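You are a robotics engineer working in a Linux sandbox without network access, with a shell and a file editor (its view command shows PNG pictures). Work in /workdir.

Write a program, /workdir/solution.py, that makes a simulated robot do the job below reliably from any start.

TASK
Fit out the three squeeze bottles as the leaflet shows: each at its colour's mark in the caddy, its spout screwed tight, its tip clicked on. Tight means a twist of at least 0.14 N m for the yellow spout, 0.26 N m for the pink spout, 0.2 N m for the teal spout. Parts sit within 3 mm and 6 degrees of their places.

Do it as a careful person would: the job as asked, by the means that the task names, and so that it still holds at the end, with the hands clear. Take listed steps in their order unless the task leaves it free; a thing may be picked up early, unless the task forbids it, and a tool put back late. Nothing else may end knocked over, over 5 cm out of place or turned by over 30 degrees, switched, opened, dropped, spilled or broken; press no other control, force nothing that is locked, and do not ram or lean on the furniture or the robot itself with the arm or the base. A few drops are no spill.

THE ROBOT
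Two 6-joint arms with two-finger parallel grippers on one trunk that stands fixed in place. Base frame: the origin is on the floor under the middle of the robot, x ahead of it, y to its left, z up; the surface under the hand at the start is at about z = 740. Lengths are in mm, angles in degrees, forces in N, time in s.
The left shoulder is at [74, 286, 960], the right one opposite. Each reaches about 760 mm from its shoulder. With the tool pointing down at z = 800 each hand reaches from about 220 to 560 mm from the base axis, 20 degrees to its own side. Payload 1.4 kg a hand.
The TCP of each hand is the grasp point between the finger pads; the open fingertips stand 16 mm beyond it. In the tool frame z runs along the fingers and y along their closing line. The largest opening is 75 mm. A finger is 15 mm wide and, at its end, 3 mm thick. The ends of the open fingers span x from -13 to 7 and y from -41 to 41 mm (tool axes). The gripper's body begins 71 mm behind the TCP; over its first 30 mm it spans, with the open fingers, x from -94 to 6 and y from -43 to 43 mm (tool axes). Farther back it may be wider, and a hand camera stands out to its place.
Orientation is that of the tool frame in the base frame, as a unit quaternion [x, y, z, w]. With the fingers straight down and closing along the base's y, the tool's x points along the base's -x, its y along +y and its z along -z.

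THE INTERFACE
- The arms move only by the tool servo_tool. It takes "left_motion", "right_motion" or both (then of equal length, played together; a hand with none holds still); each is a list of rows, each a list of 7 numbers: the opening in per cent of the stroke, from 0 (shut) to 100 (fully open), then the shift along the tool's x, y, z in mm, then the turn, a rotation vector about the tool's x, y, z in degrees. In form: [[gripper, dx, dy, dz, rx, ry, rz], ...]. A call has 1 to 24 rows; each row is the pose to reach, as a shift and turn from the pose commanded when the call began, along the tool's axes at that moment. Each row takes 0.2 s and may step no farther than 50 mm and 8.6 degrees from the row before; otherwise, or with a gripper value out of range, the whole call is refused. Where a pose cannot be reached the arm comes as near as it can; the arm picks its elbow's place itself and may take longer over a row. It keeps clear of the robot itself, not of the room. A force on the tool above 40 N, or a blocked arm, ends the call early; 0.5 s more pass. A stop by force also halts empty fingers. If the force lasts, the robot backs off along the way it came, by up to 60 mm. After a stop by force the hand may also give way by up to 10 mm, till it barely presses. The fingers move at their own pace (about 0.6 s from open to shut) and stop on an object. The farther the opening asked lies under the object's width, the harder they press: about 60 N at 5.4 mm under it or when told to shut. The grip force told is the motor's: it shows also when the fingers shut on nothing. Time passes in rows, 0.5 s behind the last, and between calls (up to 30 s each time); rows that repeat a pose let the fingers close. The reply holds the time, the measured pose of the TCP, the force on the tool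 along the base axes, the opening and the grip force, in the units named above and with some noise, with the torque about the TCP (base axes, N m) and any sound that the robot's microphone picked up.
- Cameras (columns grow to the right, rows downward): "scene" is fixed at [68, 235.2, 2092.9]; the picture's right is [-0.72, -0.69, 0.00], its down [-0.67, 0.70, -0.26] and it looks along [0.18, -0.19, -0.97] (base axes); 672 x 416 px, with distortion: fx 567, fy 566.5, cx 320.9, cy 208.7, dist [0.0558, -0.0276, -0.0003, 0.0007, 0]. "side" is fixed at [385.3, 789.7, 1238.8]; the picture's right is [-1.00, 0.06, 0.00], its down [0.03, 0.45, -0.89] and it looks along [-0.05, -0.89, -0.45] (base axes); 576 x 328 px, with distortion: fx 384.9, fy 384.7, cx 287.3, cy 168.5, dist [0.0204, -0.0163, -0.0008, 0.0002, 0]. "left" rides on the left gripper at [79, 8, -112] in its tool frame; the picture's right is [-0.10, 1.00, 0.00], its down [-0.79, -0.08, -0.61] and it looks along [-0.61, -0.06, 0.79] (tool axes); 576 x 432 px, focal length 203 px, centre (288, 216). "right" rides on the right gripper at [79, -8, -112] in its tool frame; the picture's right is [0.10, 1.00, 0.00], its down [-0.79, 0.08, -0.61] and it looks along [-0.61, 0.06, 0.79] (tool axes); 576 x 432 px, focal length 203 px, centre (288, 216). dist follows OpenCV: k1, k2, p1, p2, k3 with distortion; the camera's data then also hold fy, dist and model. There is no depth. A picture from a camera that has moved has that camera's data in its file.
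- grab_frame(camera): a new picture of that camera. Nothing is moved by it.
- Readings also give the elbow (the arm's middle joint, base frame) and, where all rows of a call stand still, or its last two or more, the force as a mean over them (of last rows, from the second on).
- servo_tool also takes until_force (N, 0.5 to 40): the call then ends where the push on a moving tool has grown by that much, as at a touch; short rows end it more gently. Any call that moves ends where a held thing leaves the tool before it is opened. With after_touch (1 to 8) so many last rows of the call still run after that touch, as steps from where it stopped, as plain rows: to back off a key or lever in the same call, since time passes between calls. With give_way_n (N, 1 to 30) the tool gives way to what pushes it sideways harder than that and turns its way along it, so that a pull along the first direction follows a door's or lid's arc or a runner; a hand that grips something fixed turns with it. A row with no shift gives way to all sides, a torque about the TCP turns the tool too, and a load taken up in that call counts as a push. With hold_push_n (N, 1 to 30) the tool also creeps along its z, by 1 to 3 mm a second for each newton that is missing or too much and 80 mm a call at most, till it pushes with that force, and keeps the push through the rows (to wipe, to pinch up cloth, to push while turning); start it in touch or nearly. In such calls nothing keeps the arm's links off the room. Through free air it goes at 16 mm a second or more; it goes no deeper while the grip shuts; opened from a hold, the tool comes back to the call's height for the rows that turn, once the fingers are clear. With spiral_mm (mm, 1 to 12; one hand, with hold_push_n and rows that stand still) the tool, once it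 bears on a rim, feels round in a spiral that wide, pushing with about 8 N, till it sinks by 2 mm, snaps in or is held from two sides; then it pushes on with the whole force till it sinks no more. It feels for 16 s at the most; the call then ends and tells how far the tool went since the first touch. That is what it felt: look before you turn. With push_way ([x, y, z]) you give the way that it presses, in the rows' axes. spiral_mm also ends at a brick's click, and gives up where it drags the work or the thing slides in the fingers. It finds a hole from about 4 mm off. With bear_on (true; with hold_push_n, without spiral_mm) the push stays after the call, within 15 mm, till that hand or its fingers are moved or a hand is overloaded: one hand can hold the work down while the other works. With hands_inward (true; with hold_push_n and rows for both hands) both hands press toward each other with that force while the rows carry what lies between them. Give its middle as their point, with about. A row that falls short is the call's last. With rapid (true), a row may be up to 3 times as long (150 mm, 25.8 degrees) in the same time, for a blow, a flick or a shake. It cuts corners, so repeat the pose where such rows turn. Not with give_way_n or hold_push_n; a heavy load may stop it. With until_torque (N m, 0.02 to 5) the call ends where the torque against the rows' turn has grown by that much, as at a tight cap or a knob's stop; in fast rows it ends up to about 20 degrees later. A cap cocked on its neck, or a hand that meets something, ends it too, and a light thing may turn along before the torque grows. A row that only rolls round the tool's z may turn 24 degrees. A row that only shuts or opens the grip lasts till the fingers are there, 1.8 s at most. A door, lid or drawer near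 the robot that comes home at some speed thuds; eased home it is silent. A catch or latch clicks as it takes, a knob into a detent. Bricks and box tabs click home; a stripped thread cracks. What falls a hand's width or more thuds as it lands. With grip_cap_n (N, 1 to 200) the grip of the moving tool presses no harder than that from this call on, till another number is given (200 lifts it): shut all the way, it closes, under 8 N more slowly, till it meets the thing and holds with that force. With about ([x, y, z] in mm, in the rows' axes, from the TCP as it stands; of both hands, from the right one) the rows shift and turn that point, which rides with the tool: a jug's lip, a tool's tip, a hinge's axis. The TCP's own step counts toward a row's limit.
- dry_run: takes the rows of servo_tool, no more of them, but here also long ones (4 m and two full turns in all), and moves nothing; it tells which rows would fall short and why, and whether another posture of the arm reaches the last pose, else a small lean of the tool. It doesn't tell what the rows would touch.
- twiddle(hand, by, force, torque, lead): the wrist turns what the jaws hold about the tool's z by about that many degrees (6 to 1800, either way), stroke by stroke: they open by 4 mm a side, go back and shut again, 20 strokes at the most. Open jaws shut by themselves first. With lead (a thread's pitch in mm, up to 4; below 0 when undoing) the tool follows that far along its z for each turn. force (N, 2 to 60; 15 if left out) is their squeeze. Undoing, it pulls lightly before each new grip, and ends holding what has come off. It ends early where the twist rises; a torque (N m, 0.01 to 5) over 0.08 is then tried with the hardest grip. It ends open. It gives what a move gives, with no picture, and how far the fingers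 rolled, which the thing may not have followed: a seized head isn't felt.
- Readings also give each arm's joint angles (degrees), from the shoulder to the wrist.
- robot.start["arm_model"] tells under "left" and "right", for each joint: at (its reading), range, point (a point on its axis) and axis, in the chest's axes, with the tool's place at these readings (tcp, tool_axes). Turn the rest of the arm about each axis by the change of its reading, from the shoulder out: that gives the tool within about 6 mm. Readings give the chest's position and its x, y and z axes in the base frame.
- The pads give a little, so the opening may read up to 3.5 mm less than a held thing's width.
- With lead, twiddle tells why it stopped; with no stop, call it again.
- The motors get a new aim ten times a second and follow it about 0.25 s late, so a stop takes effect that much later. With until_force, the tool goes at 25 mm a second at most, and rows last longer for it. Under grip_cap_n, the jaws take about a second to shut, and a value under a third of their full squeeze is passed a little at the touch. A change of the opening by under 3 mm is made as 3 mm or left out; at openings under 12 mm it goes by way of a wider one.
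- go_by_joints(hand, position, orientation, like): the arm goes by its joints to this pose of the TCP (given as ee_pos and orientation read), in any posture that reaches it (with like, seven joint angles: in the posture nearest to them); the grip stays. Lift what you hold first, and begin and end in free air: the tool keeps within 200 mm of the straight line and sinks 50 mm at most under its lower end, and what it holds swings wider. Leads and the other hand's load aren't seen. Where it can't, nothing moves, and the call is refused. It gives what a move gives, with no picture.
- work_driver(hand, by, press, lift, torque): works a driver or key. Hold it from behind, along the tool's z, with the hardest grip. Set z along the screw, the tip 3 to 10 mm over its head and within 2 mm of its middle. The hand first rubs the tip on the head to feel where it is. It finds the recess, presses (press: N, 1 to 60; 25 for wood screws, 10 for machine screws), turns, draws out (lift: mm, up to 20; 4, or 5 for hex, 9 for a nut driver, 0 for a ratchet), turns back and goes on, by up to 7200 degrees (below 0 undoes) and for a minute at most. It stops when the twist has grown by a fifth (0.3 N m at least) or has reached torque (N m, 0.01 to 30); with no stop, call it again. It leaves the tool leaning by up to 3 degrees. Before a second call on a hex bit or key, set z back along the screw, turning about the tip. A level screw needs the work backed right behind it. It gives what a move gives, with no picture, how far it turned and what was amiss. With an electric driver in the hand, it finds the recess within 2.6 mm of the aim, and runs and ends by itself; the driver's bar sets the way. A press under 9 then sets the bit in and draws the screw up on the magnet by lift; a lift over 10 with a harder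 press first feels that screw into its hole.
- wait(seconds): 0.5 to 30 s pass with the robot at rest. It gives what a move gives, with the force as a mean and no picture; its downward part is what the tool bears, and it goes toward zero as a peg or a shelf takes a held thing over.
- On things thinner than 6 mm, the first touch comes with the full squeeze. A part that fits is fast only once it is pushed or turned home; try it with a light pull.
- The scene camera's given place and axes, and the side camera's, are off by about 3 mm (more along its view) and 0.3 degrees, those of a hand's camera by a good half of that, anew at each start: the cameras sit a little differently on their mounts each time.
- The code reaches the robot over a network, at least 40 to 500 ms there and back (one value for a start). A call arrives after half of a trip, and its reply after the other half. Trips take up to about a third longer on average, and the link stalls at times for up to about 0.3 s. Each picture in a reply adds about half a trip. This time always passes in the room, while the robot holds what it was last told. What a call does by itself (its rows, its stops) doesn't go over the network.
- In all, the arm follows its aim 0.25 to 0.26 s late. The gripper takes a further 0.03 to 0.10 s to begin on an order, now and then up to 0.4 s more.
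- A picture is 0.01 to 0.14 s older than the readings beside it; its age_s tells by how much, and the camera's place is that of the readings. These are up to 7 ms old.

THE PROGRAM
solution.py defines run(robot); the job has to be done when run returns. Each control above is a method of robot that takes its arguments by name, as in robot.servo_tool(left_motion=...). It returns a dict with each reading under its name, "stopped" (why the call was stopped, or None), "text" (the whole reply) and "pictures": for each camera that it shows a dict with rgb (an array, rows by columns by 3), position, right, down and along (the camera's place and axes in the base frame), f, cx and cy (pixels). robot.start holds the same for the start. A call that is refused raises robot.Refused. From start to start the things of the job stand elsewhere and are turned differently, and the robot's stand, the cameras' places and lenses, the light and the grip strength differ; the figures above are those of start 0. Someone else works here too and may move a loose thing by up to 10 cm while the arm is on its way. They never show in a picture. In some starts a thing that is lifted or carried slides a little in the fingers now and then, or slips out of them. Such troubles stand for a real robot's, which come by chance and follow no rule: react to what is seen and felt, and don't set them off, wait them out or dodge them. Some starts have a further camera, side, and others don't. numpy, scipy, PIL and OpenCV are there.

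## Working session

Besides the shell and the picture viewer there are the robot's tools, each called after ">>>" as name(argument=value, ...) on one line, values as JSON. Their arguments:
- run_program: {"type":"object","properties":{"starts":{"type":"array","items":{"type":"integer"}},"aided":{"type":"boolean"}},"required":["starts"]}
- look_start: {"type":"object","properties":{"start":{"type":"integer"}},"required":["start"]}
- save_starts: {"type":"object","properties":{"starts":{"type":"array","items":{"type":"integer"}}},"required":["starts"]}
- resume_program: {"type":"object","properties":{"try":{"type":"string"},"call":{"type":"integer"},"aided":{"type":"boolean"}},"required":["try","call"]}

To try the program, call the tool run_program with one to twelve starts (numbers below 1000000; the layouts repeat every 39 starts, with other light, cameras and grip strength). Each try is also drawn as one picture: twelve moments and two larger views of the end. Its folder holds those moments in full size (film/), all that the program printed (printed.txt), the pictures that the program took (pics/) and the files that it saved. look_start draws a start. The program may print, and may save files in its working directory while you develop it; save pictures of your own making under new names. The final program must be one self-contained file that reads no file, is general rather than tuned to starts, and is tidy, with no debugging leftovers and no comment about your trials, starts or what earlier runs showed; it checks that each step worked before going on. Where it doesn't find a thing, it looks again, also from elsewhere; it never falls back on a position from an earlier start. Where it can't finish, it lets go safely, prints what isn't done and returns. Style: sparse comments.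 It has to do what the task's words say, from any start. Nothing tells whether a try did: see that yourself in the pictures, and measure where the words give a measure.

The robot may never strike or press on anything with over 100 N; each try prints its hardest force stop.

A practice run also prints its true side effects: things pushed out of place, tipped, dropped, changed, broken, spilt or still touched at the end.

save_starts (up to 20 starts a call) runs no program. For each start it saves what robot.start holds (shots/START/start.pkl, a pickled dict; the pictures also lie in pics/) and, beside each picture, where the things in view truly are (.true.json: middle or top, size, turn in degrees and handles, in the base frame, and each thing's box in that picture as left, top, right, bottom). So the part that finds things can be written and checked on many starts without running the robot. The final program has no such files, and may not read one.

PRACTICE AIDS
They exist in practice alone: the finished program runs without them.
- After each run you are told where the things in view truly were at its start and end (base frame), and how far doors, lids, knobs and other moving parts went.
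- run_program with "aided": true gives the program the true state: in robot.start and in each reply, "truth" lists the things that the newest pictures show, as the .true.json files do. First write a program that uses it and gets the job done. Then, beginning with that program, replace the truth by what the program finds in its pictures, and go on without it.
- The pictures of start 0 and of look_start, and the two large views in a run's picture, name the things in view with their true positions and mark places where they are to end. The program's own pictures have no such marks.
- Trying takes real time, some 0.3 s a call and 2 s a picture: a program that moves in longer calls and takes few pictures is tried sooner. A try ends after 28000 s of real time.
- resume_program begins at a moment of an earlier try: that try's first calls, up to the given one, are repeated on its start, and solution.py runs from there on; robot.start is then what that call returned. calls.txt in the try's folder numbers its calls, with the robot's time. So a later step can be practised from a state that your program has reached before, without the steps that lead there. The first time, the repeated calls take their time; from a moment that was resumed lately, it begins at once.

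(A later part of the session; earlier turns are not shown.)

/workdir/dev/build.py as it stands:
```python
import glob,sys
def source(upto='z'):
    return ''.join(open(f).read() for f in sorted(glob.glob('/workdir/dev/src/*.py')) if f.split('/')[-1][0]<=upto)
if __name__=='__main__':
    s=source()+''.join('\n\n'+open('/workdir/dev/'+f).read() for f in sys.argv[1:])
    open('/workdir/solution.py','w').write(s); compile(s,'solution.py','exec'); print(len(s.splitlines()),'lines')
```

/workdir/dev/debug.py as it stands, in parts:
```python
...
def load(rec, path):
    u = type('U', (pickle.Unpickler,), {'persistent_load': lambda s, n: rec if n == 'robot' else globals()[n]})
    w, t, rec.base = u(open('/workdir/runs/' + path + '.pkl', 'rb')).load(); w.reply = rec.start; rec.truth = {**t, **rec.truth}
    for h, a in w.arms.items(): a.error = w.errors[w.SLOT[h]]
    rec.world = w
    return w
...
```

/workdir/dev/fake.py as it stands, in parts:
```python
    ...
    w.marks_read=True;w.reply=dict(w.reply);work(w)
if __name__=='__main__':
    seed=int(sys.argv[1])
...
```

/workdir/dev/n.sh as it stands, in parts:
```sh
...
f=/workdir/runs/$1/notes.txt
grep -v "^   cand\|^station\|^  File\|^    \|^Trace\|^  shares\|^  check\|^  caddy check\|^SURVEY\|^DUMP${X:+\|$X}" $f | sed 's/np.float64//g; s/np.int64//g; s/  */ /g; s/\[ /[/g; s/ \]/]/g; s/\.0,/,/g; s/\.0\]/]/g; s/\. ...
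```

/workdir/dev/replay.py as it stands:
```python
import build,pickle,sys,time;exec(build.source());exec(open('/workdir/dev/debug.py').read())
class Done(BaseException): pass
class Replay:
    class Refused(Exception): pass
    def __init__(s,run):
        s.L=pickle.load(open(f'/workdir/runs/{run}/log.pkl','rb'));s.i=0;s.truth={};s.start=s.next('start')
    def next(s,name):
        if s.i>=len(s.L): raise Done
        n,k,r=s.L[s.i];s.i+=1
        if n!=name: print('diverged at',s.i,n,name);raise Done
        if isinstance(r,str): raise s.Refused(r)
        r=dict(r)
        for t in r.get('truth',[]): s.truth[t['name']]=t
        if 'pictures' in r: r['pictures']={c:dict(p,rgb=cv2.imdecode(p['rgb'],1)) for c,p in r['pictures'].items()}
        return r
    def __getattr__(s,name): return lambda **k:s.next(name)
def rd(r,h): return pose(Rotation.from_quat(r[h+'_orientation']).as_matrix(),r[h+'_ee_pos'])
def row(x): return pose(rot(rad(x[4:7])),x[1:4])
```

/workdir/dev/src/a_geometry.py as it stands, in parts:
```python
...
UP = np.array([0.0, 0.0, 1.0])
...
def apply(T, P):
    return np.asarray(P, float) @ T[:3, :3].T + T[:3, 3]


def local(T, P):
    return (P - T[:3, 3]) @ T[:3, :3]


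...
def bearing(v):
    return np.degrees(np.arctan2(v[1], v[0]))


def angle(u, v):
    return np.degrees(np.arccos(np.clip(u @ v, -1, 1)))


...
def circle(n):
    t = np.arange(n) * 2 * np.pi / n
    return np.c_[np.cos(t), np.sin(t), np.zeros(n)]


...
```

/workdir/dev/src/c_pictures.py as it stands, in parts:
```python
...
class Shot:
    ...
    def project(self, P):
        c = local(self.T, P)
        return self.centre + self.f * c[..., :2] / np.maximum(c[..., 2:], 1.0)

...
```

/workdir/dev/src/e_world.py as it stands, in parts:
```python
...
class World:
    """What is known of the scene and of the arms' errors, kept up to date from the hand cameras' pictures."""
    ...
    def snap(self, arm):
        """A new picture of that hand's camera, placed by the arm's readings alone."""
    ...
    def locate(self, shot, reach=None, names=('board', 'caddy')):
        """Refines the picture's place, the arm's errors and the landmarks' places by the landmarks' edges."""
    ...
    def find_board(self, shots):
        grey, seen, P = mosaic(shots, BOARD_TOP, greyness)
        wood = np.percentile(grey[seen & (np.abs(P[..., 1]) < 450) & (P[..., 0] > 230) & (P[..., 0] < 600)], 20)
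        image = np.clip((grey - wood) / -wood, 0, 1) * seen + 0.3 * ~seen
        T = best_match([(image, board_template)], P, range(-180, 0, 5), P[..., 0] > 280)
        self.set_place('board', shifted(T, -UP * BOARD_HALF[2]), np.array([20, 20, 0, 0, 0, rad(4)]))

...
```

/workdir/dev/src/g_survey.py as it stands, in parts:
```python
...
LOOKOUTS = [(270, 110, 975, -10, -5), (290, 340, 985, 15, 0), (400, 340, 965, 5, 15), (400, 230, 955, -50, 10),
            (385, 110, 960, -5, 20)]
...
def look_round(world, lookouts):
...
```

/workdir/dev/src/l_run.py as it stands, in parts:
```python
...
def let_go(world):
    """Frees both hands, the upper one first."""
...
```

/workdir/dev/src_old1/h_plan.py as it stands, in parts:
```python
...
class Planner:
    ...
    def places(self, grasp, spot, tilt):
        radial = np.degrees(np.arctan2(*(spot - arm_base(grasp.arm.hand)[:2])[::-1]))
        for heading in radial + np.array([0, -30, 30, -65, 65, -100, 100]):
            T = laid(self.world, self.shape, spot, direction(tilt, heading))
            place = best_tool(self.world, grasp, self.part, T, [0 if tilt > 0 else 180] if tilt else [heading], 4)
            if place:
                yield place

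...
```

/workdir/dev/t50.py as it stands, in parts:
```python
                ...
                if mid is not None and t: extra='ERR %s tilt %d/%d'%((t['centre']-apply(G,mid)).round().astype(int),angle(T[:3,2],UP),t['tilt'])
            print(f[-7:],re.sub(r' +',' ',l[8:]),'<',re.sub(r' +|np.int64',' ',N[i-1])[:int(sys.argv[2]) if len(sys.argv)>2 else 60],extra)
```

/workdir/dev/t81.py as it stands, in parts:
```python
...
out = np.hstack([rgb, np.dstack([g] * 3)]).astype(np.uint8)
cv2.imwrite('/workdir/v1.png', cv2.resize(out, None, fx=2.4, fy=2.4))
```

>>> run_program(starts=[1013,1014,1015,1016,1017,1018,1019,1020,1021,1022,1023,1024])

```text
start 1013: the program ran to its end; ended at 390 s after 159 calls; force stops 0; side effects: none; picture: runs/047_start1013/film.png
truly, at the start (base frame, mm): bottle caddy middle [485.0, 33.0, 767.0], turned 87.0 degrees; yellow squeeze bottle middle [460.0, 175.0, 801.0], turned -90.0 degrees; pink squeeze bottle middle [585.0, 214.0, 761.0], turned -87.0 degrees; teal squeeze bottle middle [363.0, 238.0, 801.0], turned 21.0 degrees; yellow spout middle [506.0, -267.0, 765.0], turned -15.0 degrees; yellow tip middle [306.0, -69.0, 746.0], turned 94.0 degrees; pink spout middle [370.0, -205.0, 765.0], turned 15.0 degrees; pink tip middle [265.0, 63.0, 746.0], turned 27.0 degrees; teal spout middle [424.0, -153.0, 765.0], turned 16.0 degrees; teal tip middle [327.0, 19.0, 755.0], turned 97.0 degrees; bottle board middle [415.0, 10.0, 744.0], turned -90.0 degrees
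truly, at the end (base frame, mm): bottle caddy middle [484.0, 31.0, 767.0], turned 87.0 degrees; yellow squeeze bottle middle [552.0, 177.0, 764.0], turned 46.0 degrees; pink squeeze bottle middle [586.0, 253.0, 762.0], turned 91.0 degrees; teal squeeze bottle middle [362.0, 236.0, 801.0], turned 21.0 degrees; yellow spout middle [506.0, -269.0, 765.0], turned 72.0 degrees; yellow tip middle [306.0, -69.0, 746.0], turned 94.0 degrees; pink spout middle [370.0, -207.0, 765.0], turned 103.0 degrees; pink tip middle [265.0, 63.0, 746.0], turned 27.0 degrees; teal spout middle [424.0, -155.0, 765.0], turned 104.0 degrees; teal tip middle [321.0, 3.0, 755.0], turned -110.0 degrees
Trouble: the caddy is not where it was
Trouble: the caddy is not where it was
Trouble: the caddy is not where it was
Trouble: the caddy is not where it was
Trouble: the caddy is not where it was
Not done: pink bottle, yellow bottle, teal bottle, pink spout, yellow spout, teal spout, pink tip, yellow tip, teal tip

start 1014: the program ran to its end; ended at 1829 s after 797 calls; force stops 0; side effects: none; picture: runs/047_start1014/film.png
truly, at the start (base frame, mm): bottle caddy middle [400.0, -40.0, 767.0], turned -90.0 degrees; yellow squeeze bottle middle [454.0, 122.0, 801.0], turned -151.0 degrees; pink squeeze bottle middle [406.0, 293.0, 761.0], turned 179.0 degrees; teal squeeze bottle middle [318.0, 195.0, 801.0], turned -54.0 degrees; yellow spout middle [427.0, -355.0, 752.0], turned -172.0 degrees; yellow tip middle [343.0, -88.0, 755.0], turned 38.0 degrees; pink spout middle [291.0, -210.0, 765.0], turned -63.0 degrees; pink tip middle [267.0, 32.0, 755.0], turned 21.0 degrees; teal spout middle [431.0, -196.0, 765.0], turned 67.0 degrees; teal tip middle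 [287.0, -63.0, 755.0], turned 59.0 degrees; bottle board middle [365.0, -40.0, 744.0], turned -90.0 degrees; bottle leaflet middle [666.0, -72.0, 873.0], turned -105.0 degrees
truly, at the end (base frame, mm): bottle caddy middle [387.0, -26.0, 767.0], turned -33.0 degrees; yellow squeeze bottle middle [335.0, 8.0, 809.0], turned -171.0 degrees; pink squeeze bottle middle [387.0, -27.0, 809.0], turned 92.0 degrees; teal squeeze bottle middle [438.0, -60.0, 809.0], turned -101.0 degrees; yellow spout middle [335.0, 8.0, 870.0], turned -171.0 degrees; yellow tip middle [335.0, 8.0, 889.0], turned 73.0 degrees; pink spout middle [387.0, -27.0, 870.0], turned -150.0 degrees; pink tip middle [387.0, -27.0, 889.0], turned 85.0 degrees; teal spout middle [438.0, -60.0, 870.0], turned 59.0 degrees; teal tip middle [438.0, -60.0, 889.0], turned -104.0 degrees
All three bottles are fitted out.

start 1015: the program ran to its end; ended at 1756 s after 913 calls; force stops 0; side effects: none; picture: runs/047_start1015/film.png
truly, at the start (base frame, mm): bottle caddy middle [511.0, 56.0, 767.0], turned 70.0 degrees; yellow squeeze bottle middle [474.0, 229.0, 801.0], turned -117.0 degrees; pink squeeze bottle middle [572.0, 355.0, 762.0], turned -84.0 degrees; teal squeeze bottle middle [353.0, 293.0, 801.0], turned -141.0 degrees; yellow spout middle [460.0, -190.0, 765.0], turned -14.0 degrees; yellow tip middle [420.0, -17.0, 755.0], turned 12.0 degrees; pink spout middle [336.0, -163.0, 765.0], turned 12.0 degrees; pink tip middle [420.0, 148.0, 755.0], turned -22.0 degrees; teal spout middle [448.0, -119.0, 765.0], turned 11.0 degrees; teal tip middle [305.0, 98.0, 746.0], turned -175.0 degrees; bottle board middle [415.0, 60.0, 744.0], turned -90.0 degrees
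truly, at the end (base frame, mm): bottle caddy middle [413.0, 58.0, 767.0], turned 31.0 degrees; yellow squeeze bottle middle [360.0, 26.0, 809.0], turned 174.0 degrees; pink squeeze bottle middle [413.0, 58.0, 809.0], turned -2.0 degrees; teal squeeze bottle middle [466.0, 89.0, 809.0], turned 175.0 degrees; yellow spout middle [360.0, 26.0, 870.0], turned 45.0 degrees; yellow tip middle [360.0, 26.0, 889.0], turned -28.0 degrees; pink spout middle [413.0, 58.0, 870.0], turned 62.0 degrees; pink tip middle [413.0, 58.0, 889.0], turned 143.0 degrees; teal spout middle [466.0, 89.0, 870.0], turned -115.0 degrees; teal tip middle [466.0, 89.0, 889.0], turned 111.0 degrees
Trouble: the teal tip is not where it was
Trouble: the pink bottle is not where it was
Trouble: the yellow spout is not where it was
All three bottles are fitted out.

start 1016: the program ran to its end; ended at 1619 s after 840 calls; force stops 0; side effects: none; picture: runs/047_start1016/film.png
truly, at the start (base frame, mm): bottle caddy middle [500.0, 60.0, 767.0], turned -90.0 degrees; yellow squeeze bottle middle [456.0, 230.0, 801.0], turned -117.0 degrees; pink squeeze bottle middle [543.0, 309.0, 801.0], turned 134.0 degrees; teal squeeze bottle middle [302.0, 309.0, 761.0], turned 91.0 degrees; yellow spout middle [458.0, -187.0, 765.0], turned -141.0 degrees; yellow tip middle [405.0, -10.0, 758.0], turned -90.0 degrees; pink spout middle [401.0, -108.0, 765.0], turned 103.0 degrees; pink tip middle [405.0, 184.0, 755.0], turned 32.0 degrees; teal spout middle [549.0, -115.0, 765.0], turned 108.0 degrees; teal tip middle [421.0, 45.0, 755.0], turned -57.0 degrees; bottle board middle [465.0, 60.0, 744.0], turned -90.0 degrees
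truly, at the end (base frame, mm): bottle caddy middle [455.0, 88.0, 767.0], turned -157.0 degrees; yellow squeeze bottle middle [512.0, 112.0, 809.0], turned -154.0 degrees; pink squeeze bottle middle [455.0, 88.0, 809.0], turned 74.0 degrees; teal squeeze bottle middle [398.0, 64.0, 809.0], turned -8.0 degrees; yellow spout middle [512.0, 112.0, 870.0], turned 171.0 degrees; yellow tip middle [512.0, 112.0, 889.0], turned -65.0 degrees; pink spout middle [455.0, 88.0, 870.0], turned -110.0 degrees; pink tip middle [455.0, 88.0, 889.0], turned 98.0 degrees; teal spout middle [398.0, 64.0, 870.0], turned 94.0 degrees; teal tip middle [398.0, 64.0, 889.0], turned -127.0 degrees
Trouble: the left arm was stopped
All three bottles are fitted out.

start 1017: the program ran to its end; ended at 2040 s after 904 calls; force stops 0; side effects: none; picture: runs/047_start1017/film.png
truly, at the start (base frame, mm): bottle caddy middle [520.0, 58.0, 767.0], turned 127.0 degrees; yellow squeeze bottle middle [542.0, 209.0, 801.0], turned 84.0 degrees; pink squeeze bottle middle [619.0, 317.0, 784.0], turned -18.0 degrees; teal squeeze bottle middle [452.0, 226.0, 801.0], turned 85.0 degrees; yellow spout middle [487.0, -194.0, 765.0], turned -30.0 degrees; yellow tip middle [336.0, 15.0, 746.0], turned -137.0 degrees; pink spout middle [347.0, -191.0, 752.0], turned 52.0 degrees; pink tip middle [401.0, 159.0, 755.0], turned -6.0 degrees; teal spout middle [530.0, -105.0, 765.0], turned -3.0 degrees; teal tip middle [357.0, 114.0, 750.0], turned -153.0 degrees; bottle board middle [465.0, 60.0, 744.0], turned -90.0 degrees
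truly, at the end (base frame, mm): bottle caddy middle [449.0, 21.0, 767.0], turned -156.0 degrees; yellow squeeze bottle middle [505.0, 47.0, 809.0], turned 43.0 degrees; pink squeeze bottle middle [449.0, 22.0, 809.0], turned -82.0 degrees; teal squeeze bottle middle [392.0, -3.0, 809.0], turned -24.0 degrees; yellow spout middle [505.0, 47.0, 870.0], turned 104.0 degrees; yellow tip middle [505.0, 47.0, 889.0], turned 85.0 degrees; pink spout middle [449.0, 22.0, 870.0], turned 111.0 degrees; pink tip middle [449.0, 22.0, 889.0], turned 55.0 degrees; teal spout middle [392.0, -3.0, 870.0], turned -45.0 degrees; teal tip middle [392.0, -3.0, 889.0], turned -26.0 degrees
Trouble: the teal tip is not where it was
Trouble: the pink bottle is not where it was
All three bottles are fitted out.

start 1018: the program ran to its end; ended at 1710 s after 895 calls; force stops 0; side effects: none; picture: runs/047_start1018/film.png
truly, at the start (base frame, mm): bottle caddy middle [443.0, -59.0, 767.0], turned 99.0 degrees; yellow squeeze bottle middle [413.0, 108.0, 801.0], turned -112.0 degrees; pink squeeze bottle middle [441.0, 170.0, 801.0], turned -180.0 degrees; teal squeeze bottle middle [347.0, 238.0, 761.0], turned -2.0 degrees; yellow spout middle [440.0, -374.0, 765.0], turned 59.0 degrees; yellow tip middle [350.0, -150.0, 755.0], turned 21.0 degrees; pink spout middle [243.0, -321.0, 752.0], turned 5.0 degrees; pink tip middle [254.0, -26.0, 746.0], turned 3.0 degrees; teal spout middle [453.0, -258.0, 765.0], turned 33.0 degrees; teal tip middle [313.0, -122.0, 755.0], turned -66.0 degrees; bottle board middle [364.0, -100.0, 744.0], turned -91.0 degrees; bottle leaflet middle [663.0, -62.0, 873.0], turned -78.0 degrees
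truly, at the end (base frame, mm): bottle caddy middle [378.0, -17.0, 767.0], turned 150.0 degrees; yellow squeeze bottle middle [432.0, -47.0, 809.0], turned -167.0 degrees; pink squeeze bottle middle [377.0, -17.0, 809.0], turned 103.0 degrees; teal squeeze bottle middle [323.0, 14.0, 809.0], turned 168.0 degrees; yellow spout middle [432.0, -47.0, 870.0], turned 0.0 degrees; yellow tip middle [432.0, -47.0, 889.0], turned -103.0 degrees; pink spout middle [377.0, -17.0, 870.0], turned -23.0 degrees; pink tip middle [377.0, -17.0, 889.0], turned 2.0 degrees; teal spout middle [323.0, 14.0, 870.0], turned -11.0 degrees; teal tip middle [323.0, 14.0, 889.0], turned 19.0 degrees
Trouble: the yellow spout is not where it was
Trouble: the yellow spout is not where it was
All three bottles are fitted out.

start 1019: the program ran to its end; ended at 1707 s after 832 calls; force stops 0; side effects: none; picture: runs/047_start1019/film.png
truly, at the start (base frame, mm): bottle caddy middle [451.0, -12.0, 767.0], turned -86.0 degrees; yellow squeeze bottle middle [390.0, 134.0, 801.0], turned 45.0 degrees; pink squeeze bottle middle [433.0, 297.0, 761.0], turned 180.0 degrees; teal squeeze bottle middle [321.0, 304.0, 761.0], turned -178.0 degrees; yellow spout middle [427.0, -284.0, 765.0], turned 114.0 degrees; yellow tip middle [324.0, -110.0, 755.0], turned 101.0 degrees; pink spout middle [319.0, -200.0, 765.0], turned 7.0 degrees; pink tip middle [304.0, 10.0, 746.0], turned 59.0 degrees; teal spout middle [435.0, -198.0, 765.0], turned 35.0 degrees; teal tip middle [372.0, -70.0, 755.0], turned -5.0 degrees; bottle board middle [415.0, -40.0, 744.0], turned -90.0 degrees
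truly, at the end (base frame, mm): bottle caddy middle [413.0, 34.0, 767.0], turned -172.0 degrees; yellow squeeze bottle middle [474.0, 43.0, 809.0], turned 1.0 degrees; pink squeeze bottle middle [413.0, 35.0, 809.0], turned 19.0 degrees; teal squeeze bottle middle [352.0, 25.0, 809.0], turned 48.0 degrees; yellow spout middle [474.0, 43.0, 870.0], turned -179.0 degrees; yellow tip middle [474.0, 43.0, 889.0], turned -63.0 degrees; pink spout middle [413.0, 35.0, 870.0], turned 82.0 degrees; pink tip middle [413.0, 35.0, 889.0], turned -87.0 degrees; teal spout middle [352.0, 25.0, 870.0], turned 98.0 degrees; teal tip middle [352.0, 25.0, 889.0], turned 105.0 degrees
All three bottles are fitted out.

start 1020: the program ran to its end; ended at 1352 s after 714 calls; force stops 0; side effects: none; picture: runs/047_start1020/film.png
truly, at the start (base frame, mm): bottle caddy middle [457.0, 125.0, 767.0], turned 116.0 degrees; yellow squeeze bottle middle [410.0, 267.0, 801.0], turned -91.0 degrees; pink squeeze bottle middle [385.0, 336.0, 801.0], turned -144.0 degrees; teal squeeze bottle middle [310.0, 287.0, 801.0], turned 87.0 degrees; yellow spout middle [345.0, -228.0, 752.0], turned 43.0 degrees; yellow tip middle [287.0, 49.0, 755.0], turned -168.0 degrees; pink spout middle [282.0, -57.0, 765.0], turned -147.0 degrees; pink tip middle [244.0, 219.0, 746.0], turned 179.0 degrees; teal spout middle [347.0, -13.0, 765.0], turned 149.0 degrees; teal tip middle [318.0, 65.0, 755.0], turned -28.0 degrees; bottle board middle [363.0, 103.0, 744.0], turned -91.0 degrees; bottle leaflet middle [684.0, 57.0, 873.0], turned -80.0 degrees
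truly, at the end (base frame, mm): bottle caddy middle [388.0, 110.0, 767.0], turned -157.0 degrees; yellow squeeze bottle middle [446.0, 135.0, 809.0], turned -129.0 degrees; pink squeeze bottle middle [389.0, 111.0, 809.0], turned 141.0 degrees; teal squeeze bottle middle [331.0, 87.0, 809.0], turned -46.0 degrees; yellow spout middle [446.0, 135.0, 870.0], turned -117.0 degrees; yellow tip middle [446.0, 135.0, 889.0], turned -2.0 degrees; pink spout middle [389.0, 111.0, 870.0], turned 91.0 degrees; pink tip middle [389.0, 111.0, 889.0], turned 168.0 degrees; teal spout middle [331.0, 87.0, 870.0], turned 106.0 degrees; teal tip middle [331.0, 87.0, 889.0], turned 93.0 degrees
All three bottles are fitted out.

start 1021: the program ran to its end; ended at 1941 s after 949 calls; force stops 0; side effects: none; picture: runs/047_start1021/film.png
truly, at the start (base frame, mm): bottle caddy middle [390.0, 85.0, 767.0], turned -95.0 degrees; yellow squeeze bottle middle [437.0, 242.0, 801.0], turned 164.0 degrees; pink squeeze bottle middle [474.0, 341.0, 801.0], turned 69.0 degrees; teal squeeze bottle middle [290.0, 303.0, 801.0], turned -15.0 degrees; yellow spout middle [319.0, -195.0, 756.0], turned 141.0 degrees; yellow tip middle [306.0, 58.0, 755.0], turned 75.0 degrees; pink spout middle [256.0, -97.0, 765.0], turned 39.0 degrees; pink tip middle [249.0, 151.0, 749.0], turned -154.0 degrees; teal spout middle [441.0, -59.0, 765.0], turned 20.0 degrees; teal tip middle [270.0, 126.0, 755.0], turned 31.0 degrees; bottle board middle [356.0, 88.0, 744.0], turned -95.0 degrees; bottle leaflet middle [655.0, 208.0, 873.0], turned -80.0 degrees
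truly, at the end (base frame, mm): bottle caddy middle [375.0, 71.0, 767.0], turned -162.0 degrees; yellow squeeze bottle middle [434.0, 89.0, 809.0], turned 111.0 degrees; pink squeeze bottle middle [375.0, 71.0, 809.0], turned -28.0 degrees; teal squeeze bottle middle [317.0, 52.0, 809.0], turned -163.0 degrees; yellow spout middle [434.0, 89.0, 870.0], turned 24.0 degrees; yellow tip middle [434.0, 89.0, 889.0], turned -86.0 degrees; pink spout middle [375.0, 71.0, 870.0], turned 66.0 degrees; pink tip middle [375.0, 71.0, 889.0], turned 43.0 degrees; teal spout middle [317.0, 52.0, 870.0], turned 136.0 degrees; teal tip middle [317.0, 52.0, 889.0], turned 85.0 degrees
Trouble: the grip missed the pink tip
Trouble: the teal spout is not where it was
All three bottles are fitted out.

start 1022: the program ran to its end; ended at 2140 s after 1031 calls; force stops 0; side effects: none; picture: runs/047_start1022/film.png
truly, at the start (base frame, mm): bottle caddy middle [468.0, -70.0, 767.0], turned -76.0 degrees; yellow squeeze bottle middle [485.0, 142.0, 801.0], turned -114.0 degrees; pink squeeze bottle middle [576.0, 237.0, 778.0], turned 120.0 degrees; teal squeeze bottle middle [409.0, 202.0, 801.0], turned 34.0 degrees; yellow spout middle [501.0, -308.0, 765.0], turned 144.0 degrees; yellow tip middle [355.0, -110.0, 758.0], turned -90.0 degrees; pink spout middle [353.0, -231.0, 765.0], turned 16.0 degrees; pink tip middle [386.0, 18.0, 755.0], turned -167.0 degrees; teal spout middle [468.0, -226.0, 765.0], turned 119.0 degrees; teal tip middle [325.0, -68.0, 755.0], turned -88.0 degrees; bottle board middle [415.0, -40.0, 744.0], turned -90.0 degrees
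truly, at the end (base frame, mm): bottle caddy middle [423.0, -49.0, 767.0], turned -34.0 degrees; yellow squeeze bottle middle [372.0, -15.0, 809.0], turned -156.0 degrees; pink squeeze bottle middle [422.0, -49.0, 809.0], turned 1.0 degrees; teal squeeze bottle middle [475.0, -84.0, 809.0], turned -30.0 degrees; yellow spout middle [372.0, -15.0, 870.0], turned -167.0 degrees; yellow tip middle [372.0, -15.0, 889.0], turned -21.0 degrees; pink spout middle [422.0, -49.0, 870.0], turned -44.0 degrees; pink tip middle [422.0, -49.0, 889.0], turned 74.0 degrees; teal spout middle [475.0, -84.0, 870.0], turned 71.0 degrees; teal tip middle [475.0, -84.0, 889.0], turned -52.0 degrees
Trouble: the pink bottle does not go on
Trouble: the pink bottle is not where it was
All three bottles are fitted out.

start 1023: the program ran to its end; ended at 1688 s after 845 calls; force stops 0; side effects: none; picture: runs/047_start1023/film.png
truly, at the start (base frame, mm): bottle caddy middle [488.0, 43.0, 767.0], turned -89.0 degrees; yellow squeeze bottle middle [540.0, 223.0, 801.0], turned 55.0 degrees; pink squeeze bottle middle [489.0, 320.0, 801.0], turned 81.0 degrees; teal squeeze bottle middle [379.0, 261.0, 801.0], turned 104.0 degrees; yellow spout middle [454.0, -208.0, 765.0], turned 58.0 degrees; yellow tip middle [359.0, -20.0, 755.0], turned 5.0 degrees; pink spout middle [399.0, -159.0, 765.0], turned 1.0 degrees; pink tip middle [385.0, 152.0, 755.0], turned 46.0 degrees; teal spout middle [469.0, -109.0, 765.0], turned -64.0 degrees; teal tip middle [386.0, 19.0, 755.0], turned 58.0 degrees; bottle board middle [453.0, 42.0, 744.0], turned -89.0 degrees; bottle leaflet middle [723.0, 150.0, 873.0], turned -85.0 degrees
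truly, at the end (base frame, mm): bottle caddy middle [440.0, 44.0, 767.0], turned -158.0 degrees; yellow squeeze bottle middle [498.0, 67.0, 809.0], turned 22.0 degrees; pink squeeze bottle middle [441.0, 43.0, 809.0], turned 13.0 degrees; teal squeeze bottle middle [383.0, 21.0, 809.0], turned -43.0 degrees; yellow spout middle [498.0, 67.0, 870.0], turned -105.0 degrees; yellow tip middle [498.0, 67.0, 889.0], turned -87.0 degrees; pink spout middle [441.0, 43.0, 870.0], turned 105.0 degrees; pink tip middle [441.0, 43.0, 889.0], turned 60.0 degrees; teal spout middle [383.0, 21.0, 870.0], turned 91.0 degrees; teal tip middle [383.0, 21.0, 889.0], turned 102.0 degrees
All three bottles are fitted out.

start 1024: the program ran to its end; ended at 1557 s after 782 calls; force stops 0; side effects: none; picture: runs/047_start1024/film.png
truly, at the start (base frame, mm): bottle caddy middle [435.0, 40.0, 767.0], turned -3.0 degrees; yellow squeeze bottle middle [404.0, 159.0, 801.0], turned 151.0 degrees; pink squeeze bottle middle [419.0, 264.0, 801.0], turned -40.0 degrees; teal squeeze bottle middle [344.0, 253.0, 801.0], turned -149.0 degrees; yellow spout middle [372.0, -233.0, 765.0], turned 165.0 degrees; yellow tip middle [249.0, -5.0, 746.0], turned 157.0 degrees; pink spout middle [289.0, -149.0, 765.0], turned 12.0 degrees; pink tip middle [299.0, 92.0, 755.0], turned 30.0 degrees; teal spout middle [445.0, -96.0, 765.0], turned -83.0 degrees; teal tip middle [304.0, 61.0, 755.0], turned 8.0 degrees; bottle board middle [365.0, 10.0, 744.0], turned -90.0 degrees; bottle leaflet middle [685.0, -52.0, 873.0], turned -86.0 degrees
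truly, at the end (base frame, mm): bottle caddy middle [392.0, 32.0, 767.0], turned 31.0 degrees; yellow squeeze bottle middle [339.0, 0.0, 809.0], turned 169.0 degrees; pink squeeze bottle middle [392.0, 32.0, 809.0], turned -118.0 degrees; teal squeeze bottle middle [445.0, 64.0, 809.0], turned 171.0 degrees; yellow spout middle [339.0, 0.0, 870.0], turned 93.0 degrees; yellow tip middle [339.0, 0.0, 889.0], turned -134.0 degrees; pink spout middle [392.0, 32.0, 870.0], turned 87.0 degrees; pink tip middle [392.0, 32.0, 889.0], turned -107.0 degrees; teal spout middle [445.0, 64.0, 870.0], turned 67.0 degrees; teal tip middle [445.0, 64.0, 889.0], turned 71.0 degrees
All three bottles are fitted out.
```

View /workdir/runs/047_start1013/film.png

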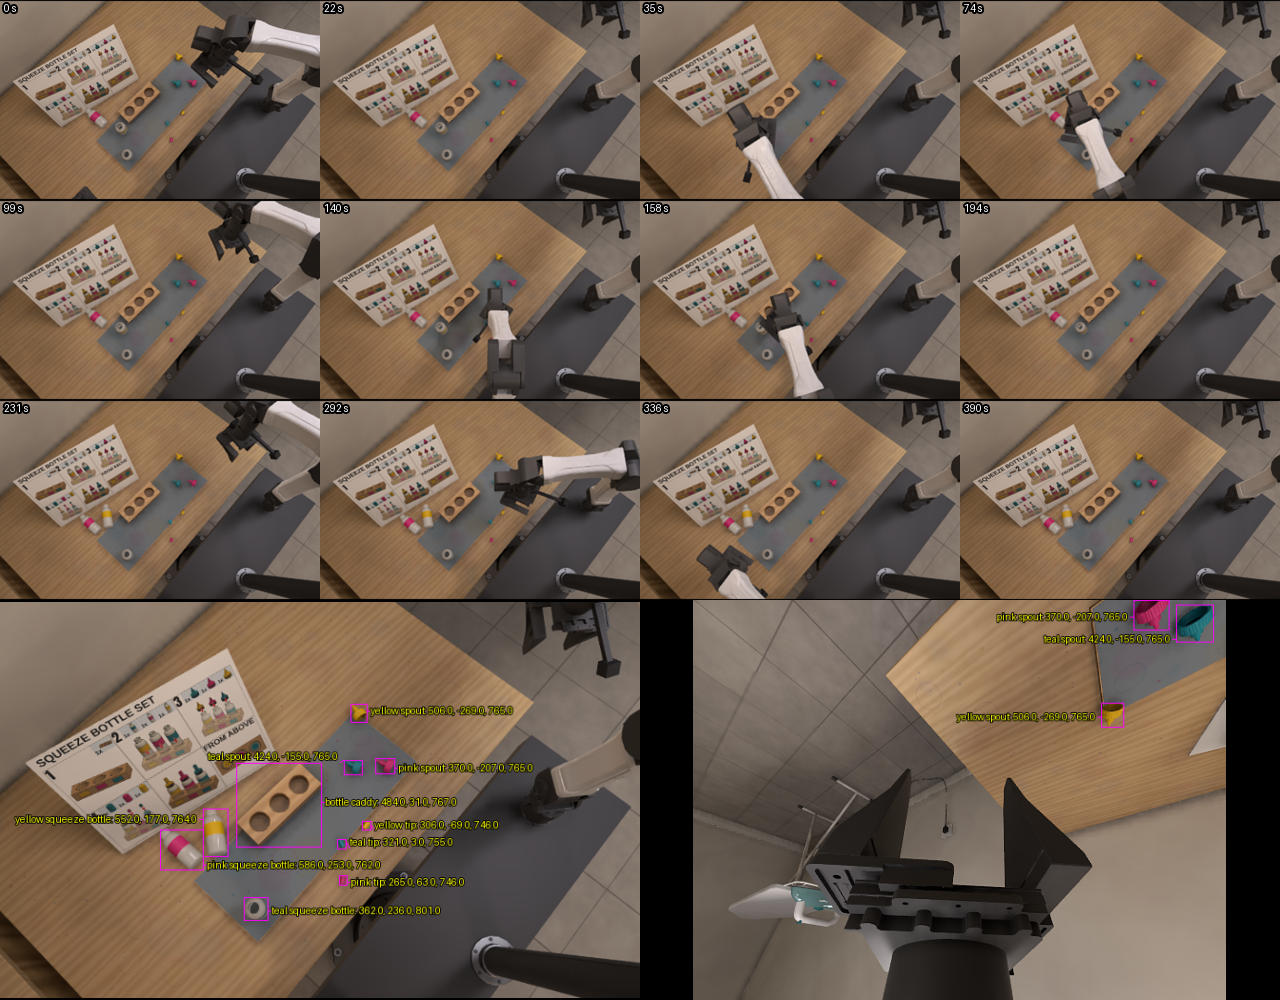

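```bash
cd /workdir/runs/047_start1013; cut -c1-110 calls.txt | sed -n 1,75p; ls pics | tr '\n' ' '
```

```text
1 0.1 s grab_frame
2 0.3 s grab_frame
3 2.6 s servo_tool
4 4.6 s servo_tool
5 4.7 s grab_frame
6 8.2 s servo_tool
7 8.3 s grab_frame
8 10.5 s servo_tool
9 10.6 s grab_frame
10 13.9 s servo_tool
11 14.0 s grab_frame
12 17.9 s servo_tool
13 18.0 s grab_frame
14 21.9 s servo_tool
15 26.1 s servo_tool
16 26.2 s grab_frame
17 29.7 s servo_tool
18 29.8 s grab_frame
19 32.0 s servo_tool
20 32.1 s grab_frame
21 35.4 s servo_tool
22 35.5 s grab_frame
23 39.4 s servo_tool
24 39.5 s grab_frame
25 62.6 s servo_tool
26 62.7 s grab_frame
27 68.2 s servo_tool
28 70.5 s servo_tool
29 70.7 s grab_frame
30 74.0 s servo_tool
31 74.0 s grab_frame
32 77.8 s servo_tool
33 77.8 s grab_frame
34 81.3 s servo_tool
35 81.4 s grab_frame
36 86.0 s servo_tool
37 91.4 s servo_tool
38 93.0 s servo_tool
39 93.1 s grab_frame
40 98.6 s servo_tool
41 101.0 s servo_tool
42 101.1 s grab_frame
43 104.6 s servo_tool
44 104.7 s grab_frame
45 108.4 s servo_tool
46 108.5 s grab_frame
47 132.7 s servo_tool
48 138.4 s servo_tool
49 140.0 s servo_tool
50 140.1 s grab_frame
51 140.8 s grab_frame
52 140.9 s grab_frame
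53 145.4 s servo_tool
54 145.5 s grab_frame
55 148.8 s servo_tool
56 148.9 s grab_frame
57 151.2 s servo_tool
58 151.3 s grab_frame
59 154.5 s servo_tool
60 154.6 s grab_frame
61 158.5 s servo_tool
62 158.6 s grab_frame
63 162.7 s servo_tool
64 167.1 s servo_tool
65 167.2 s grab_frame
66 170.7 s servo_tool
67 170.8 s grab_frame
68 173.1 s servo_tool
69 173.1 s grab_frame
70 176.4 s servo_tool
71 176.5 s grab_frame
72 180.4 s servo_tool
73 180.5 s grab_frame
74 193.6 s servo_tool
75 199.1 s servo_tool
000_left.json 000_left.png 000_right.json 000_right.png 000_scene.json 000_scene.png 000_side.json 000_side.png 001_left.json 001_left.png 002_right.json 002_right.png 005_right.json 005_right.png 008_right.json 008_right.png 010_right.json 010_right.png 013_right.json 013_right.png 015_right.json 015_right.png 019_left.json 019_left.png 022_left.json 022_left.png 024_left.json 024_left.png 027_left.json 027_left.png 029_left.json 029_left.png 032_left.json 032_left.png 036_left.json 036_left.png 039_left.json 039_left.png 041_left.json 041_left.png 044_left.json 044_left.png 049_right.json 049_right.png 053_right.json 053_right.png 056_right.json 056_right.png 058_right.json 058_right.png 064_left.json 064_left.png 065_left.json 065_left.png 066_right.json 066_right.png 068_left.json 068_left.png 071_left.json 071_left.png 073_left.json 073_left.png 075_left.json 075_left.png 078_left.json 078_left.png 082_right.json 082_right.png 084_right.json 084_right.png 086_right.json 086_right.png 089_right.json 089_right.png 091_right.json 091_right.png 096_left.json 096_left.png 097_left.json 097_left.png 098_right.json 098_right.png 101_left.json 101_left.png 103_left.json 103_left.png 105_left.json 105_left.png 107_left.json 107_left.png 110_left.json 110_left.png 113_right.json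 113_right.png 116_right.json 116_right.png 118_right.json 118_right.png 120_right.json 120_right.png 122_right.json 122_right.png 127_left.json 127_left.png 128_left.json 128_left.png 129_right.json 129_right.png 131_left.json 131_left.png 134_left.json 134_left.png 136_left.json 136_left.png 138_left.json 138_left.png 140_left.json 140_left.png 144_right.json 144_right.png 146_right.json 146_right.png 148_right.json 148_right.png 150_right.json 150_right.png 152_right.json 152_right.png 157_left.json 157_left.png 158_left.json 158_left.png 159_right.json 159_right.png 161_left.json 161_left.png 163_left.json 163_left.png 166_left.json 166_left.png 168_left.json 168_left.png 170_left.json 170_left.png 173_right.json 173_right.png 176_right.json 176_right.png 178_right.json 178_right.png 180_right.json 180_right.png 182_right.json 182_right.png 187_left.json 187_left.png 
```

```bash
cd /workdir/dev; python build.py debug.py e5.py; cat e5.py
```

```text
2954 lines
job = run
def run(robot):
    rec = Recorder(robot)
    try: job(rec)
    except Exception: note(traceback.format_exc()[-700:])
    finally: rec.save(); save_notes()
ROUNDS = 12
_tighten, _click = tighten, click_on
def tighten(w, s): dump(w, 'spun_' + s.colour); _tighten(w, s)
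def click_on(w, s): dump(w, 'tip_' + s.colour); _click(w, s)
```

>>> run_program(starts=[1013], aided=true)

```text
start 1013: the program ran to its end; ended at 443 s after 201 calls; force stops 0; side effects: none; picture: runs/048_start1013/film.png
truly, at the start (base frame, mm): bottle caddy middle [485.0, 33.0, 767.0], turned 87.0 degrees; yellow squeeze bottle middle [460.0, 175.0, 801.0], turned -90.0 degrees; pink squeeze bottle middle [585.0, 214.0, 761.0], turned -87.0 degrees; teal squeeze bottle middle [363.0, 238.0, 801.0], turned 21.0 degrees; yellow spout middle [506.0, -267.0, 765.0], turned -15.0 degrees; yellow tip middle [306.0, -69.0, 746.0], turned 94.0 degrees; pink spout middle [370.0, -205.0, 765.0], turned 15.0 degrees; pink tip middle [265.0, 63.0, 746.0], turned 27.0 degrees; teal spout middle [424.0, -153.0, 765.0], turned 16.0 degrees; teal tip middle [327.0, 19.0, 755.0], turned 97.0 degrees; bottle board middle [415.0, 10.0, 744.0], turned -90.0 degrees
truly, at the end (base frame, mm): bottle caddy middle [485.0, 31.0, 767.0], turned 87.0 degrees; yellow squeeze bottle middle [548.0, 180.0, 765.0], turned 56.0 degrees; pink squeeze bottle middle [586.0, 249.0, 762.0], turned 90.0 degrees; teal squeeze bottle middle [362.0, 236.0, 801.0], turned 21.0 degrees; yellow spout middle [506.0, -266.0, 765.0], turned 75.0 degrees; yellow tip middle [306.0, -69.0, 746.0], turned 94.0 degrees; pink spout middle [370.0, -209.0, 765.0], turned -74.0 degrees; pink tip middle [265.0, 63.0, 746.0], turned 27.0 degrees; teal spout middle [425.0, -157.0, 765.0], turned -73.0 degrees; teal tip middle [284.0, -5.0, 746.0], turned -131.0 degrees
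Trouble: the caddy is not where it was
Trouble: the caddy is not where it was
Trouble: the caddy is not where it was
Trouble: the caddy is not where it was
Trouble: the caddy is not where it was
Not done: pink bottle, yellow bottle, teal bottle, pink spout, yellow spout, teal spout, pink tip, yellow tip, teal tip
```

```bash
cd /workdir/dev; sed 's/np.float64//g; s/np.int64//g; s/  */ /g' ../runs/048_start1013/notes.txt | grep -v "^ cand\|^ File\|^Trace" | cut -c1-260 | head -70; python - <<'EOF'
from replay import *
L = pickle.load(open('/workdir/runs/048_start1013/log.pkl','rb'))
last=None
for i,(n,k,r) in enumerate(L):
    if isinstance(r,dict) and '_state' in r:
        st=r['_state']; P=st['places']
        s=' | '.join('%s %s %.0f %.1f'%(n,P[n][:3,3].round(0),bearing(P[n][:3,0]),angle(P[n][:3,2],UP)) for n in P if P[n] is not None)
        if s!=last: print(i,s); last=s; e=st['errors']; print('    L',np.degrees(e[:6]).round(1),e[6:9].round(0),' R',np.degrees(e[23:29]).round(1),e[29:32].round(0))
EOF
```

```text
 caddy check 576 2521
 caddy check 311 2537
 caddy check 543 2539
 caddy check 254 2531
 caddy check 274 2504
 check seat pink bottle 0.01
 check seat yellow bottle 0.01
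 check seat teal bottle 0.01
SURVEY ['yellow bottle', 'teal bottle'] pink bottle: 0.67 [-0.9 -0.7 -0.1] t90/90 | yellow bottle: NOT FOUND | teal bottle: NOT FOUND | pink spout: 0.76 [-0.5 -0.3 -0.5] t90/90 | yellow spout: 0.72 [ 0.9 -1. -0.7] t90/90 | teal spout: 0.72 [ 0.1 0.2 -0.7] t90/
 caddy check 744 3618
 caddy check 339 3684
 caddy check 408 3672
 caddy check 299 3643
 caddy check 212 3636
 caddy check 351 3614
 check pink bottle 0.43
 check seat yellow bottle 0.00
 check seat teal bottle 0.00
 check pink spout 0.75
 check yellow spout 0.71
 check teal spout 0.67
 check pink tip 0.46
 check yellow tip 0.44
 check teal tip 0.44
SURVEY [] pink bottle: 0.67 [-0.8 -0.3 -0.1] t90/90 | yellow bottle: 0.55 [ 0.1 1.6 -0. ] t0/0 | teal bottle: 0.53 [-1.2 -1.2 0.7] t0/0 | pink spout: 0.76 [-0.5 -0.2 -0.5] t90/90 | yellow spout: 0.72 [ 0.9 -0.8 -0.6] t90/90 | teal spout: 0.72 [ 0.1 0.2 -0.7] t
station [440. -25.] -22.00 3.69 4.70 2.95
station [440. -40.] -30.00 3.85 4.65 2.87
station [430. -10.] -30.00 4.00 4.97 2.87
belied 2 205
TROUBLE the caddy is not where it was call 50 _looking
 caddy check 466 2347
 caddy check 386 2360
 caddy check 351 2381
 caddy check 398 2314
 caddy check 208 2371
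 caddy check 425 2308
 check pink bottle 0.13
 check seat pink bottle 0.01
 check yellow bottle 0.01
 check seat yellow bottle 0.01
 check teal bottle 0.61
 check pink spout 0.70
 check yellow spout 0.74
 check teal spout 0.69
 check pink tip 0.42
 check yellow tip 0.59
 check teal tip 0.01
SURVEY ['teal tip'] pink bottle: 0.53 [-0.9 0.6 -1. ] t90/90 | yellow bottle: 0.62 [-0.5 2.1 -0.2] t101/98 | teal bottle: 0.53 [-1.1 -0.5 0.3] t0/0 | pink spout: 0.76 [-0.5 0.4 -0.6] t90/90 | yellow spout: 0.72 [ 0.8 -0.5 -0.7] t90/90 | teal spout: 0.72 [ 0.4 
 caddy check 462 3531
 caddy check 700 3511
 caddy check 420 3548
 caddy check 507 3475
 caddy check 214 3461
 caddy check 463 3435
 check pink bottle 0.34
 check seat pink bottle 0.00
 check yellow bottle 0.37
 check teal bottle 0.54
 check pink spout 0.72
 check yellow spout 0.76
 check teal spout 0.69
 check pink tip 0.42
 check yellow tip 0.52
SURVEY [] pink bottle: 0.69 [-0.7 1.2 -1. ] t90/90 | yellow bottle: 0.62 [-0.3 2.4 -0.4] t100/98 | teal bottle: 0.53 [-1.3 -0.2 0.4] t0/0 | pink spout: 0.76 [-0.5 0.4 -0.5] t90/90 | yellow spout: 0.72 [ 1.1 0. -0.7] t90/90 | teal spout: 0.72 [ 0.2 0.1 -0.7] t9
belied 3 180
TROUBLE the caddy is not where it was call 97 _looking
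 caddy check 362 2365
 caddy check 543 2324
 caddy check 477 2338
 caddy check 380 2361
0 
    L [0. 0. 0. 0. 0. 0.] [0. 0. 0.]  R [0. 0. 0. 0. 0. 0.] [0. 0. 0.]
24 board [446.  -9. 744.] -93 0.0 | caddy [507.  13. 766.] 84 13.3 | leaflet [760.  88. 740.] -103 0.0
    L [-1.2  2.1 -9.1  2.  -0.1 -5. ] [-7. -1. 19.]  R [-3.6  0.4 -0.9 -0.2  0.9 -0.7] [ 9.  1. -4.]
46 board [446.  -8. 744.] -93 0.0 | caddy [507.  13. 766.] 84 13.0 | leaflet [760.  88. 740.] -103 0.0
    L [-1.1  2.1 -4.2 -2.7  0.  -4.9] [-8. -1. 38.]  R [-3.6  0.6 -0.6 -0.6  1.  -0.7] [10.  1. -3.]
73 board [447.  -8. 744.] -93 0.0 | caddy [508.   8. 766.] 84 12.9 | leaflet [760.  88. 740.] -103 0.0
    L [-1.3  2.5 -4.6 -2.4  0.1 -4.9] [-8. -1. 36.]  R [-3.6  0.6 -0.6 -0.5  1.  -0.8] [ 9.  1. -3.]
95 board [446.  -9. 744.] -93 0.0 | caddy [506.  -7. 766.] 84 12.7 | leaflet [760.  88. 740.] -103 0.0
    L [-1.5  2.5 -4.6 -2.5  0.2 -4.8] [-7. -0. 36.]  R [-3.8  0.5 -0.5 -0.7  1.1 -0.8] [ 8.  1. -3.]
120 board [446.  -8. 744.] -93 0.0 | caddy [505. -10. 766.] 84 12.8 | leaflet [760.  88. 740.] -103 0.0
    L [-1.5  2.3 -4.9 -1.9  0.2 -4.8] [-7. -1. 32.]  R [-3.7  0.5 -0.5 -0.6  1.1 -0.8] [ 8.  1. -3.]
147 board [446.  -9. 744.] -93 0.0 | caddy [509. -11. 766.] 86 12.8 | leaflet [760.  88. 740.] -103 0.0
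    L [-1.7  2.8 -5.4 -1.7  0.2 -4.7] [-7.  0. 31.]  R [-3.9  0.5 -0.5 -0.6  1.1 -0.8] [ 8.  2. -3.]
174 board [446.  -9. 744.] -93 0.0 | caddy [515. -11. 766.] 86 12.8 | leaflet [760.  88. 740.] -103 0.0
    L [-1.8  3.  -5.7 -1.6  0.3 -4.7] [-7.  0. 30.]  R [-3.9  0.5 -0.6 -0.5  1.1 -0.8] [ 8.  2. -4.]
198 board [447. -10. 744.] -94 0.0 | caddy [507. -11. 766.] 85 12.7 | leaflet [760.  88. 740.] -103 0.0
    L [-2.   3.2 -5.8 -1.6  0.4 -4.7] [-7.  1. 30.]  R [-4.1  0.5 -0.6 -0.5  1.1 -0.8] [ 7.  2. -4.]
```

```bash
cd /workdir/dev; cat > t86.py <<'EOF'
"""first calibration of a logged run, drawn: t86.py RUN"""
from replay import *
def first_shots(run):
    R = Replay(run); w = World(R); let_go(w)
    shots = [w.snap(arm) for arm in w.arms.values()] + look_round(w, LOOKOUTS)
    return R, w, shots
def draw(w, shots, path):
    ims = []
    for s in shots:
        im = s.rgb.clip(0, 255).astype(np.uint8)[..., ::-1].copy()
        for name, col in ('board', (0, 255, 0)), ('caddy', (255, 0, 255)):
            if w.places[name] is None: continue
            P = apply(w.places[name], w.LANDMARKS[name][0][0]); P = P[local(s.T, P)[:, 2] > 20]
            for u in s.project(P): cv2.circle(im, tuple(int(v) for v in u.round()), 1, col, -1)
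        cv2.putText(im, s.arm.hand + ' ' + str({k: tuple(map(int, v)) for k, v in s.found.items()}), (4, 425), 0, 0.55, (0, 255, 255), 1)
        ims.append(cv2.resize(im, None, fx=0.66, fy=0.66, interpolation=cv2.INTER_AREA))
    while len(ims) % 4: ims.append(ims[0] * 0)
    cv2.imwrite(path, np.vstack([np.hstack(ims[i:i + 4]) for i in range(0, len(ims), 4)]))
if __name__ == '__main__':
    R, w, shots = first_shots(sys.argv[1])
    w.find_board(shots); draw(w, shots, '/workdir/v1.png'); print(w.places['board'][:3, 3], bearing(w.places['board'][:3, 0]))
    for s in shots + shots:
        w.locate(s); e = s.arm.error
        print(s.arm.hand, s.found, np.degrees(e[:6]).round(1), e[6:9].round(0), w.places['board'][:2, 3].round(0))
    draw(w, shots, '/workdir/v2.png')
EOF
python t86.py 048_start1013 | sed 's/np.int64//g'
```

```text
[408.    8.  744.5] -90.0
left {'board': ((114), (227))} [-0.4 -3.8 -2.3 -0.2 -2.  -2.8] [-4.  3.  4.] [454. -20.]
right {'board': ((171), (271))} [-3.3 -0.  -0.5 -0.5  0.1 -0.3] [ 3. -4.  0.] [439. -15.]
right {'board': ((169), (223))} [-3.3  0.7 -1.  -0.5  0.1 -0.1] [ 3. -5.  0.] [440. -14.]
right {'board': ((110), (180))} [-3.   0.7 -1.2 -0.   0.7 -0.6] [ 3. -6. -1.] [438. -13.]
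right {'board': ((64), (120))} [-3.   0.6 -1.2 -0.   0.7 -0.6] [ 3. -6. -1.] [438. -13.]
right {'board': ((180), (239))} [-3.2  0.5 -1.  -0.2  0.6 -0.6] [ 3. -6. -1.] [438. -13.]
right {'board': ((139), (227))} [-3.2  0.3 -0.6 -0.5  0.8 -0.6] [ 3. -6. -1.] [437. -13.]
left {'board': ((132), (235))} [-0.5 -1.2 -4.8  0.2 -0.6 -5.2] [-7.  6. 11.] [440. -12.]
left {'board': ((132), (228))} [-0.2 -1.2 -5.1  0.6 -0.7 -5.3] [-7.  5. 11.] [440. -10.]
left {'board': ((39), (136))} [-1.4 -0.7 -6.2  1.1  0.1 -4.2] [-8.  5. 13.] [440. -11.]
left {'board': ((132), (248))} [-1.  -0.1 -6.9  1.1 -0.4 -4.7] [-8.  3. 15.] [442.  -9.]
left {'board': ((74), (226))} [-1.  -0.3 -6.8  1.  -0.2 -4.6] [-8.  2. 15.] [441.  -9.]
left {'board': ((114), (229))} [-1.   0.  -7.2  1.2 -0.1 -4.6] [-8.  2. 15.] [442.  -9.]
right {'board': ((172), (270))} [-3.5  0.4 -0.8 -0.4  0.8 -0.7] [ 5. -1. -2.] [442.  -9.]
right {'board': ((169), (223))} [-3.4  0.6 -1.  -0.3  0.8 -0.7] [ 5. -1. -2.] [442.  -9.]
right {'board': ((116), (181))} [-3.5  0.6 -1.  -0.2  0.8 -0.7] [ 5. -1. -2.] [442.  -9.]
right {'board': ((62), (120))} [-3.5  0.6 -1.  -0.2  0.8 -0.7] [ 5. -1. -2.] [442.  -9.]
right {'board': ((178), (239))} [-3.5  0.6 -1.  -0.3  0.8 -0.7] [ 5. -1. -2.] [442.  -9.]
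right {'board': ((140), (226))} [-3.5  0.5 -0.8 -0.3  0.9 -0.7] [ 5. -1. -2.] [442.  -9.]
left {'board': ((123), (236))} [-1.2  0.8 -7.8  1.4 -0.1 -4.6] [-8.  2. 17.] [442. -10.]
left {'board': ((130), (228))} [-1.1  0.7 -7.8  1.5 -0.2 -4.8] [-9.  2. 17.] [442.  -9.]
left {'board': ((39), (136))} [-1.4  0.8 -8.1  1.7  0.1 -4.5] [-8.  2. 16.] [442.  -9.]
left {'board': ((130), (248))} [-1.3  1.  -8.3  1.7 -0.1 -4.6] [-8.  1. 17.] [442.  -9.]
left {'board': ((71), (225))} [-1.3  0.9 -8.2  1.6 -0.  -4.6] [-8.  1. 17.] [442.  -9.]
```

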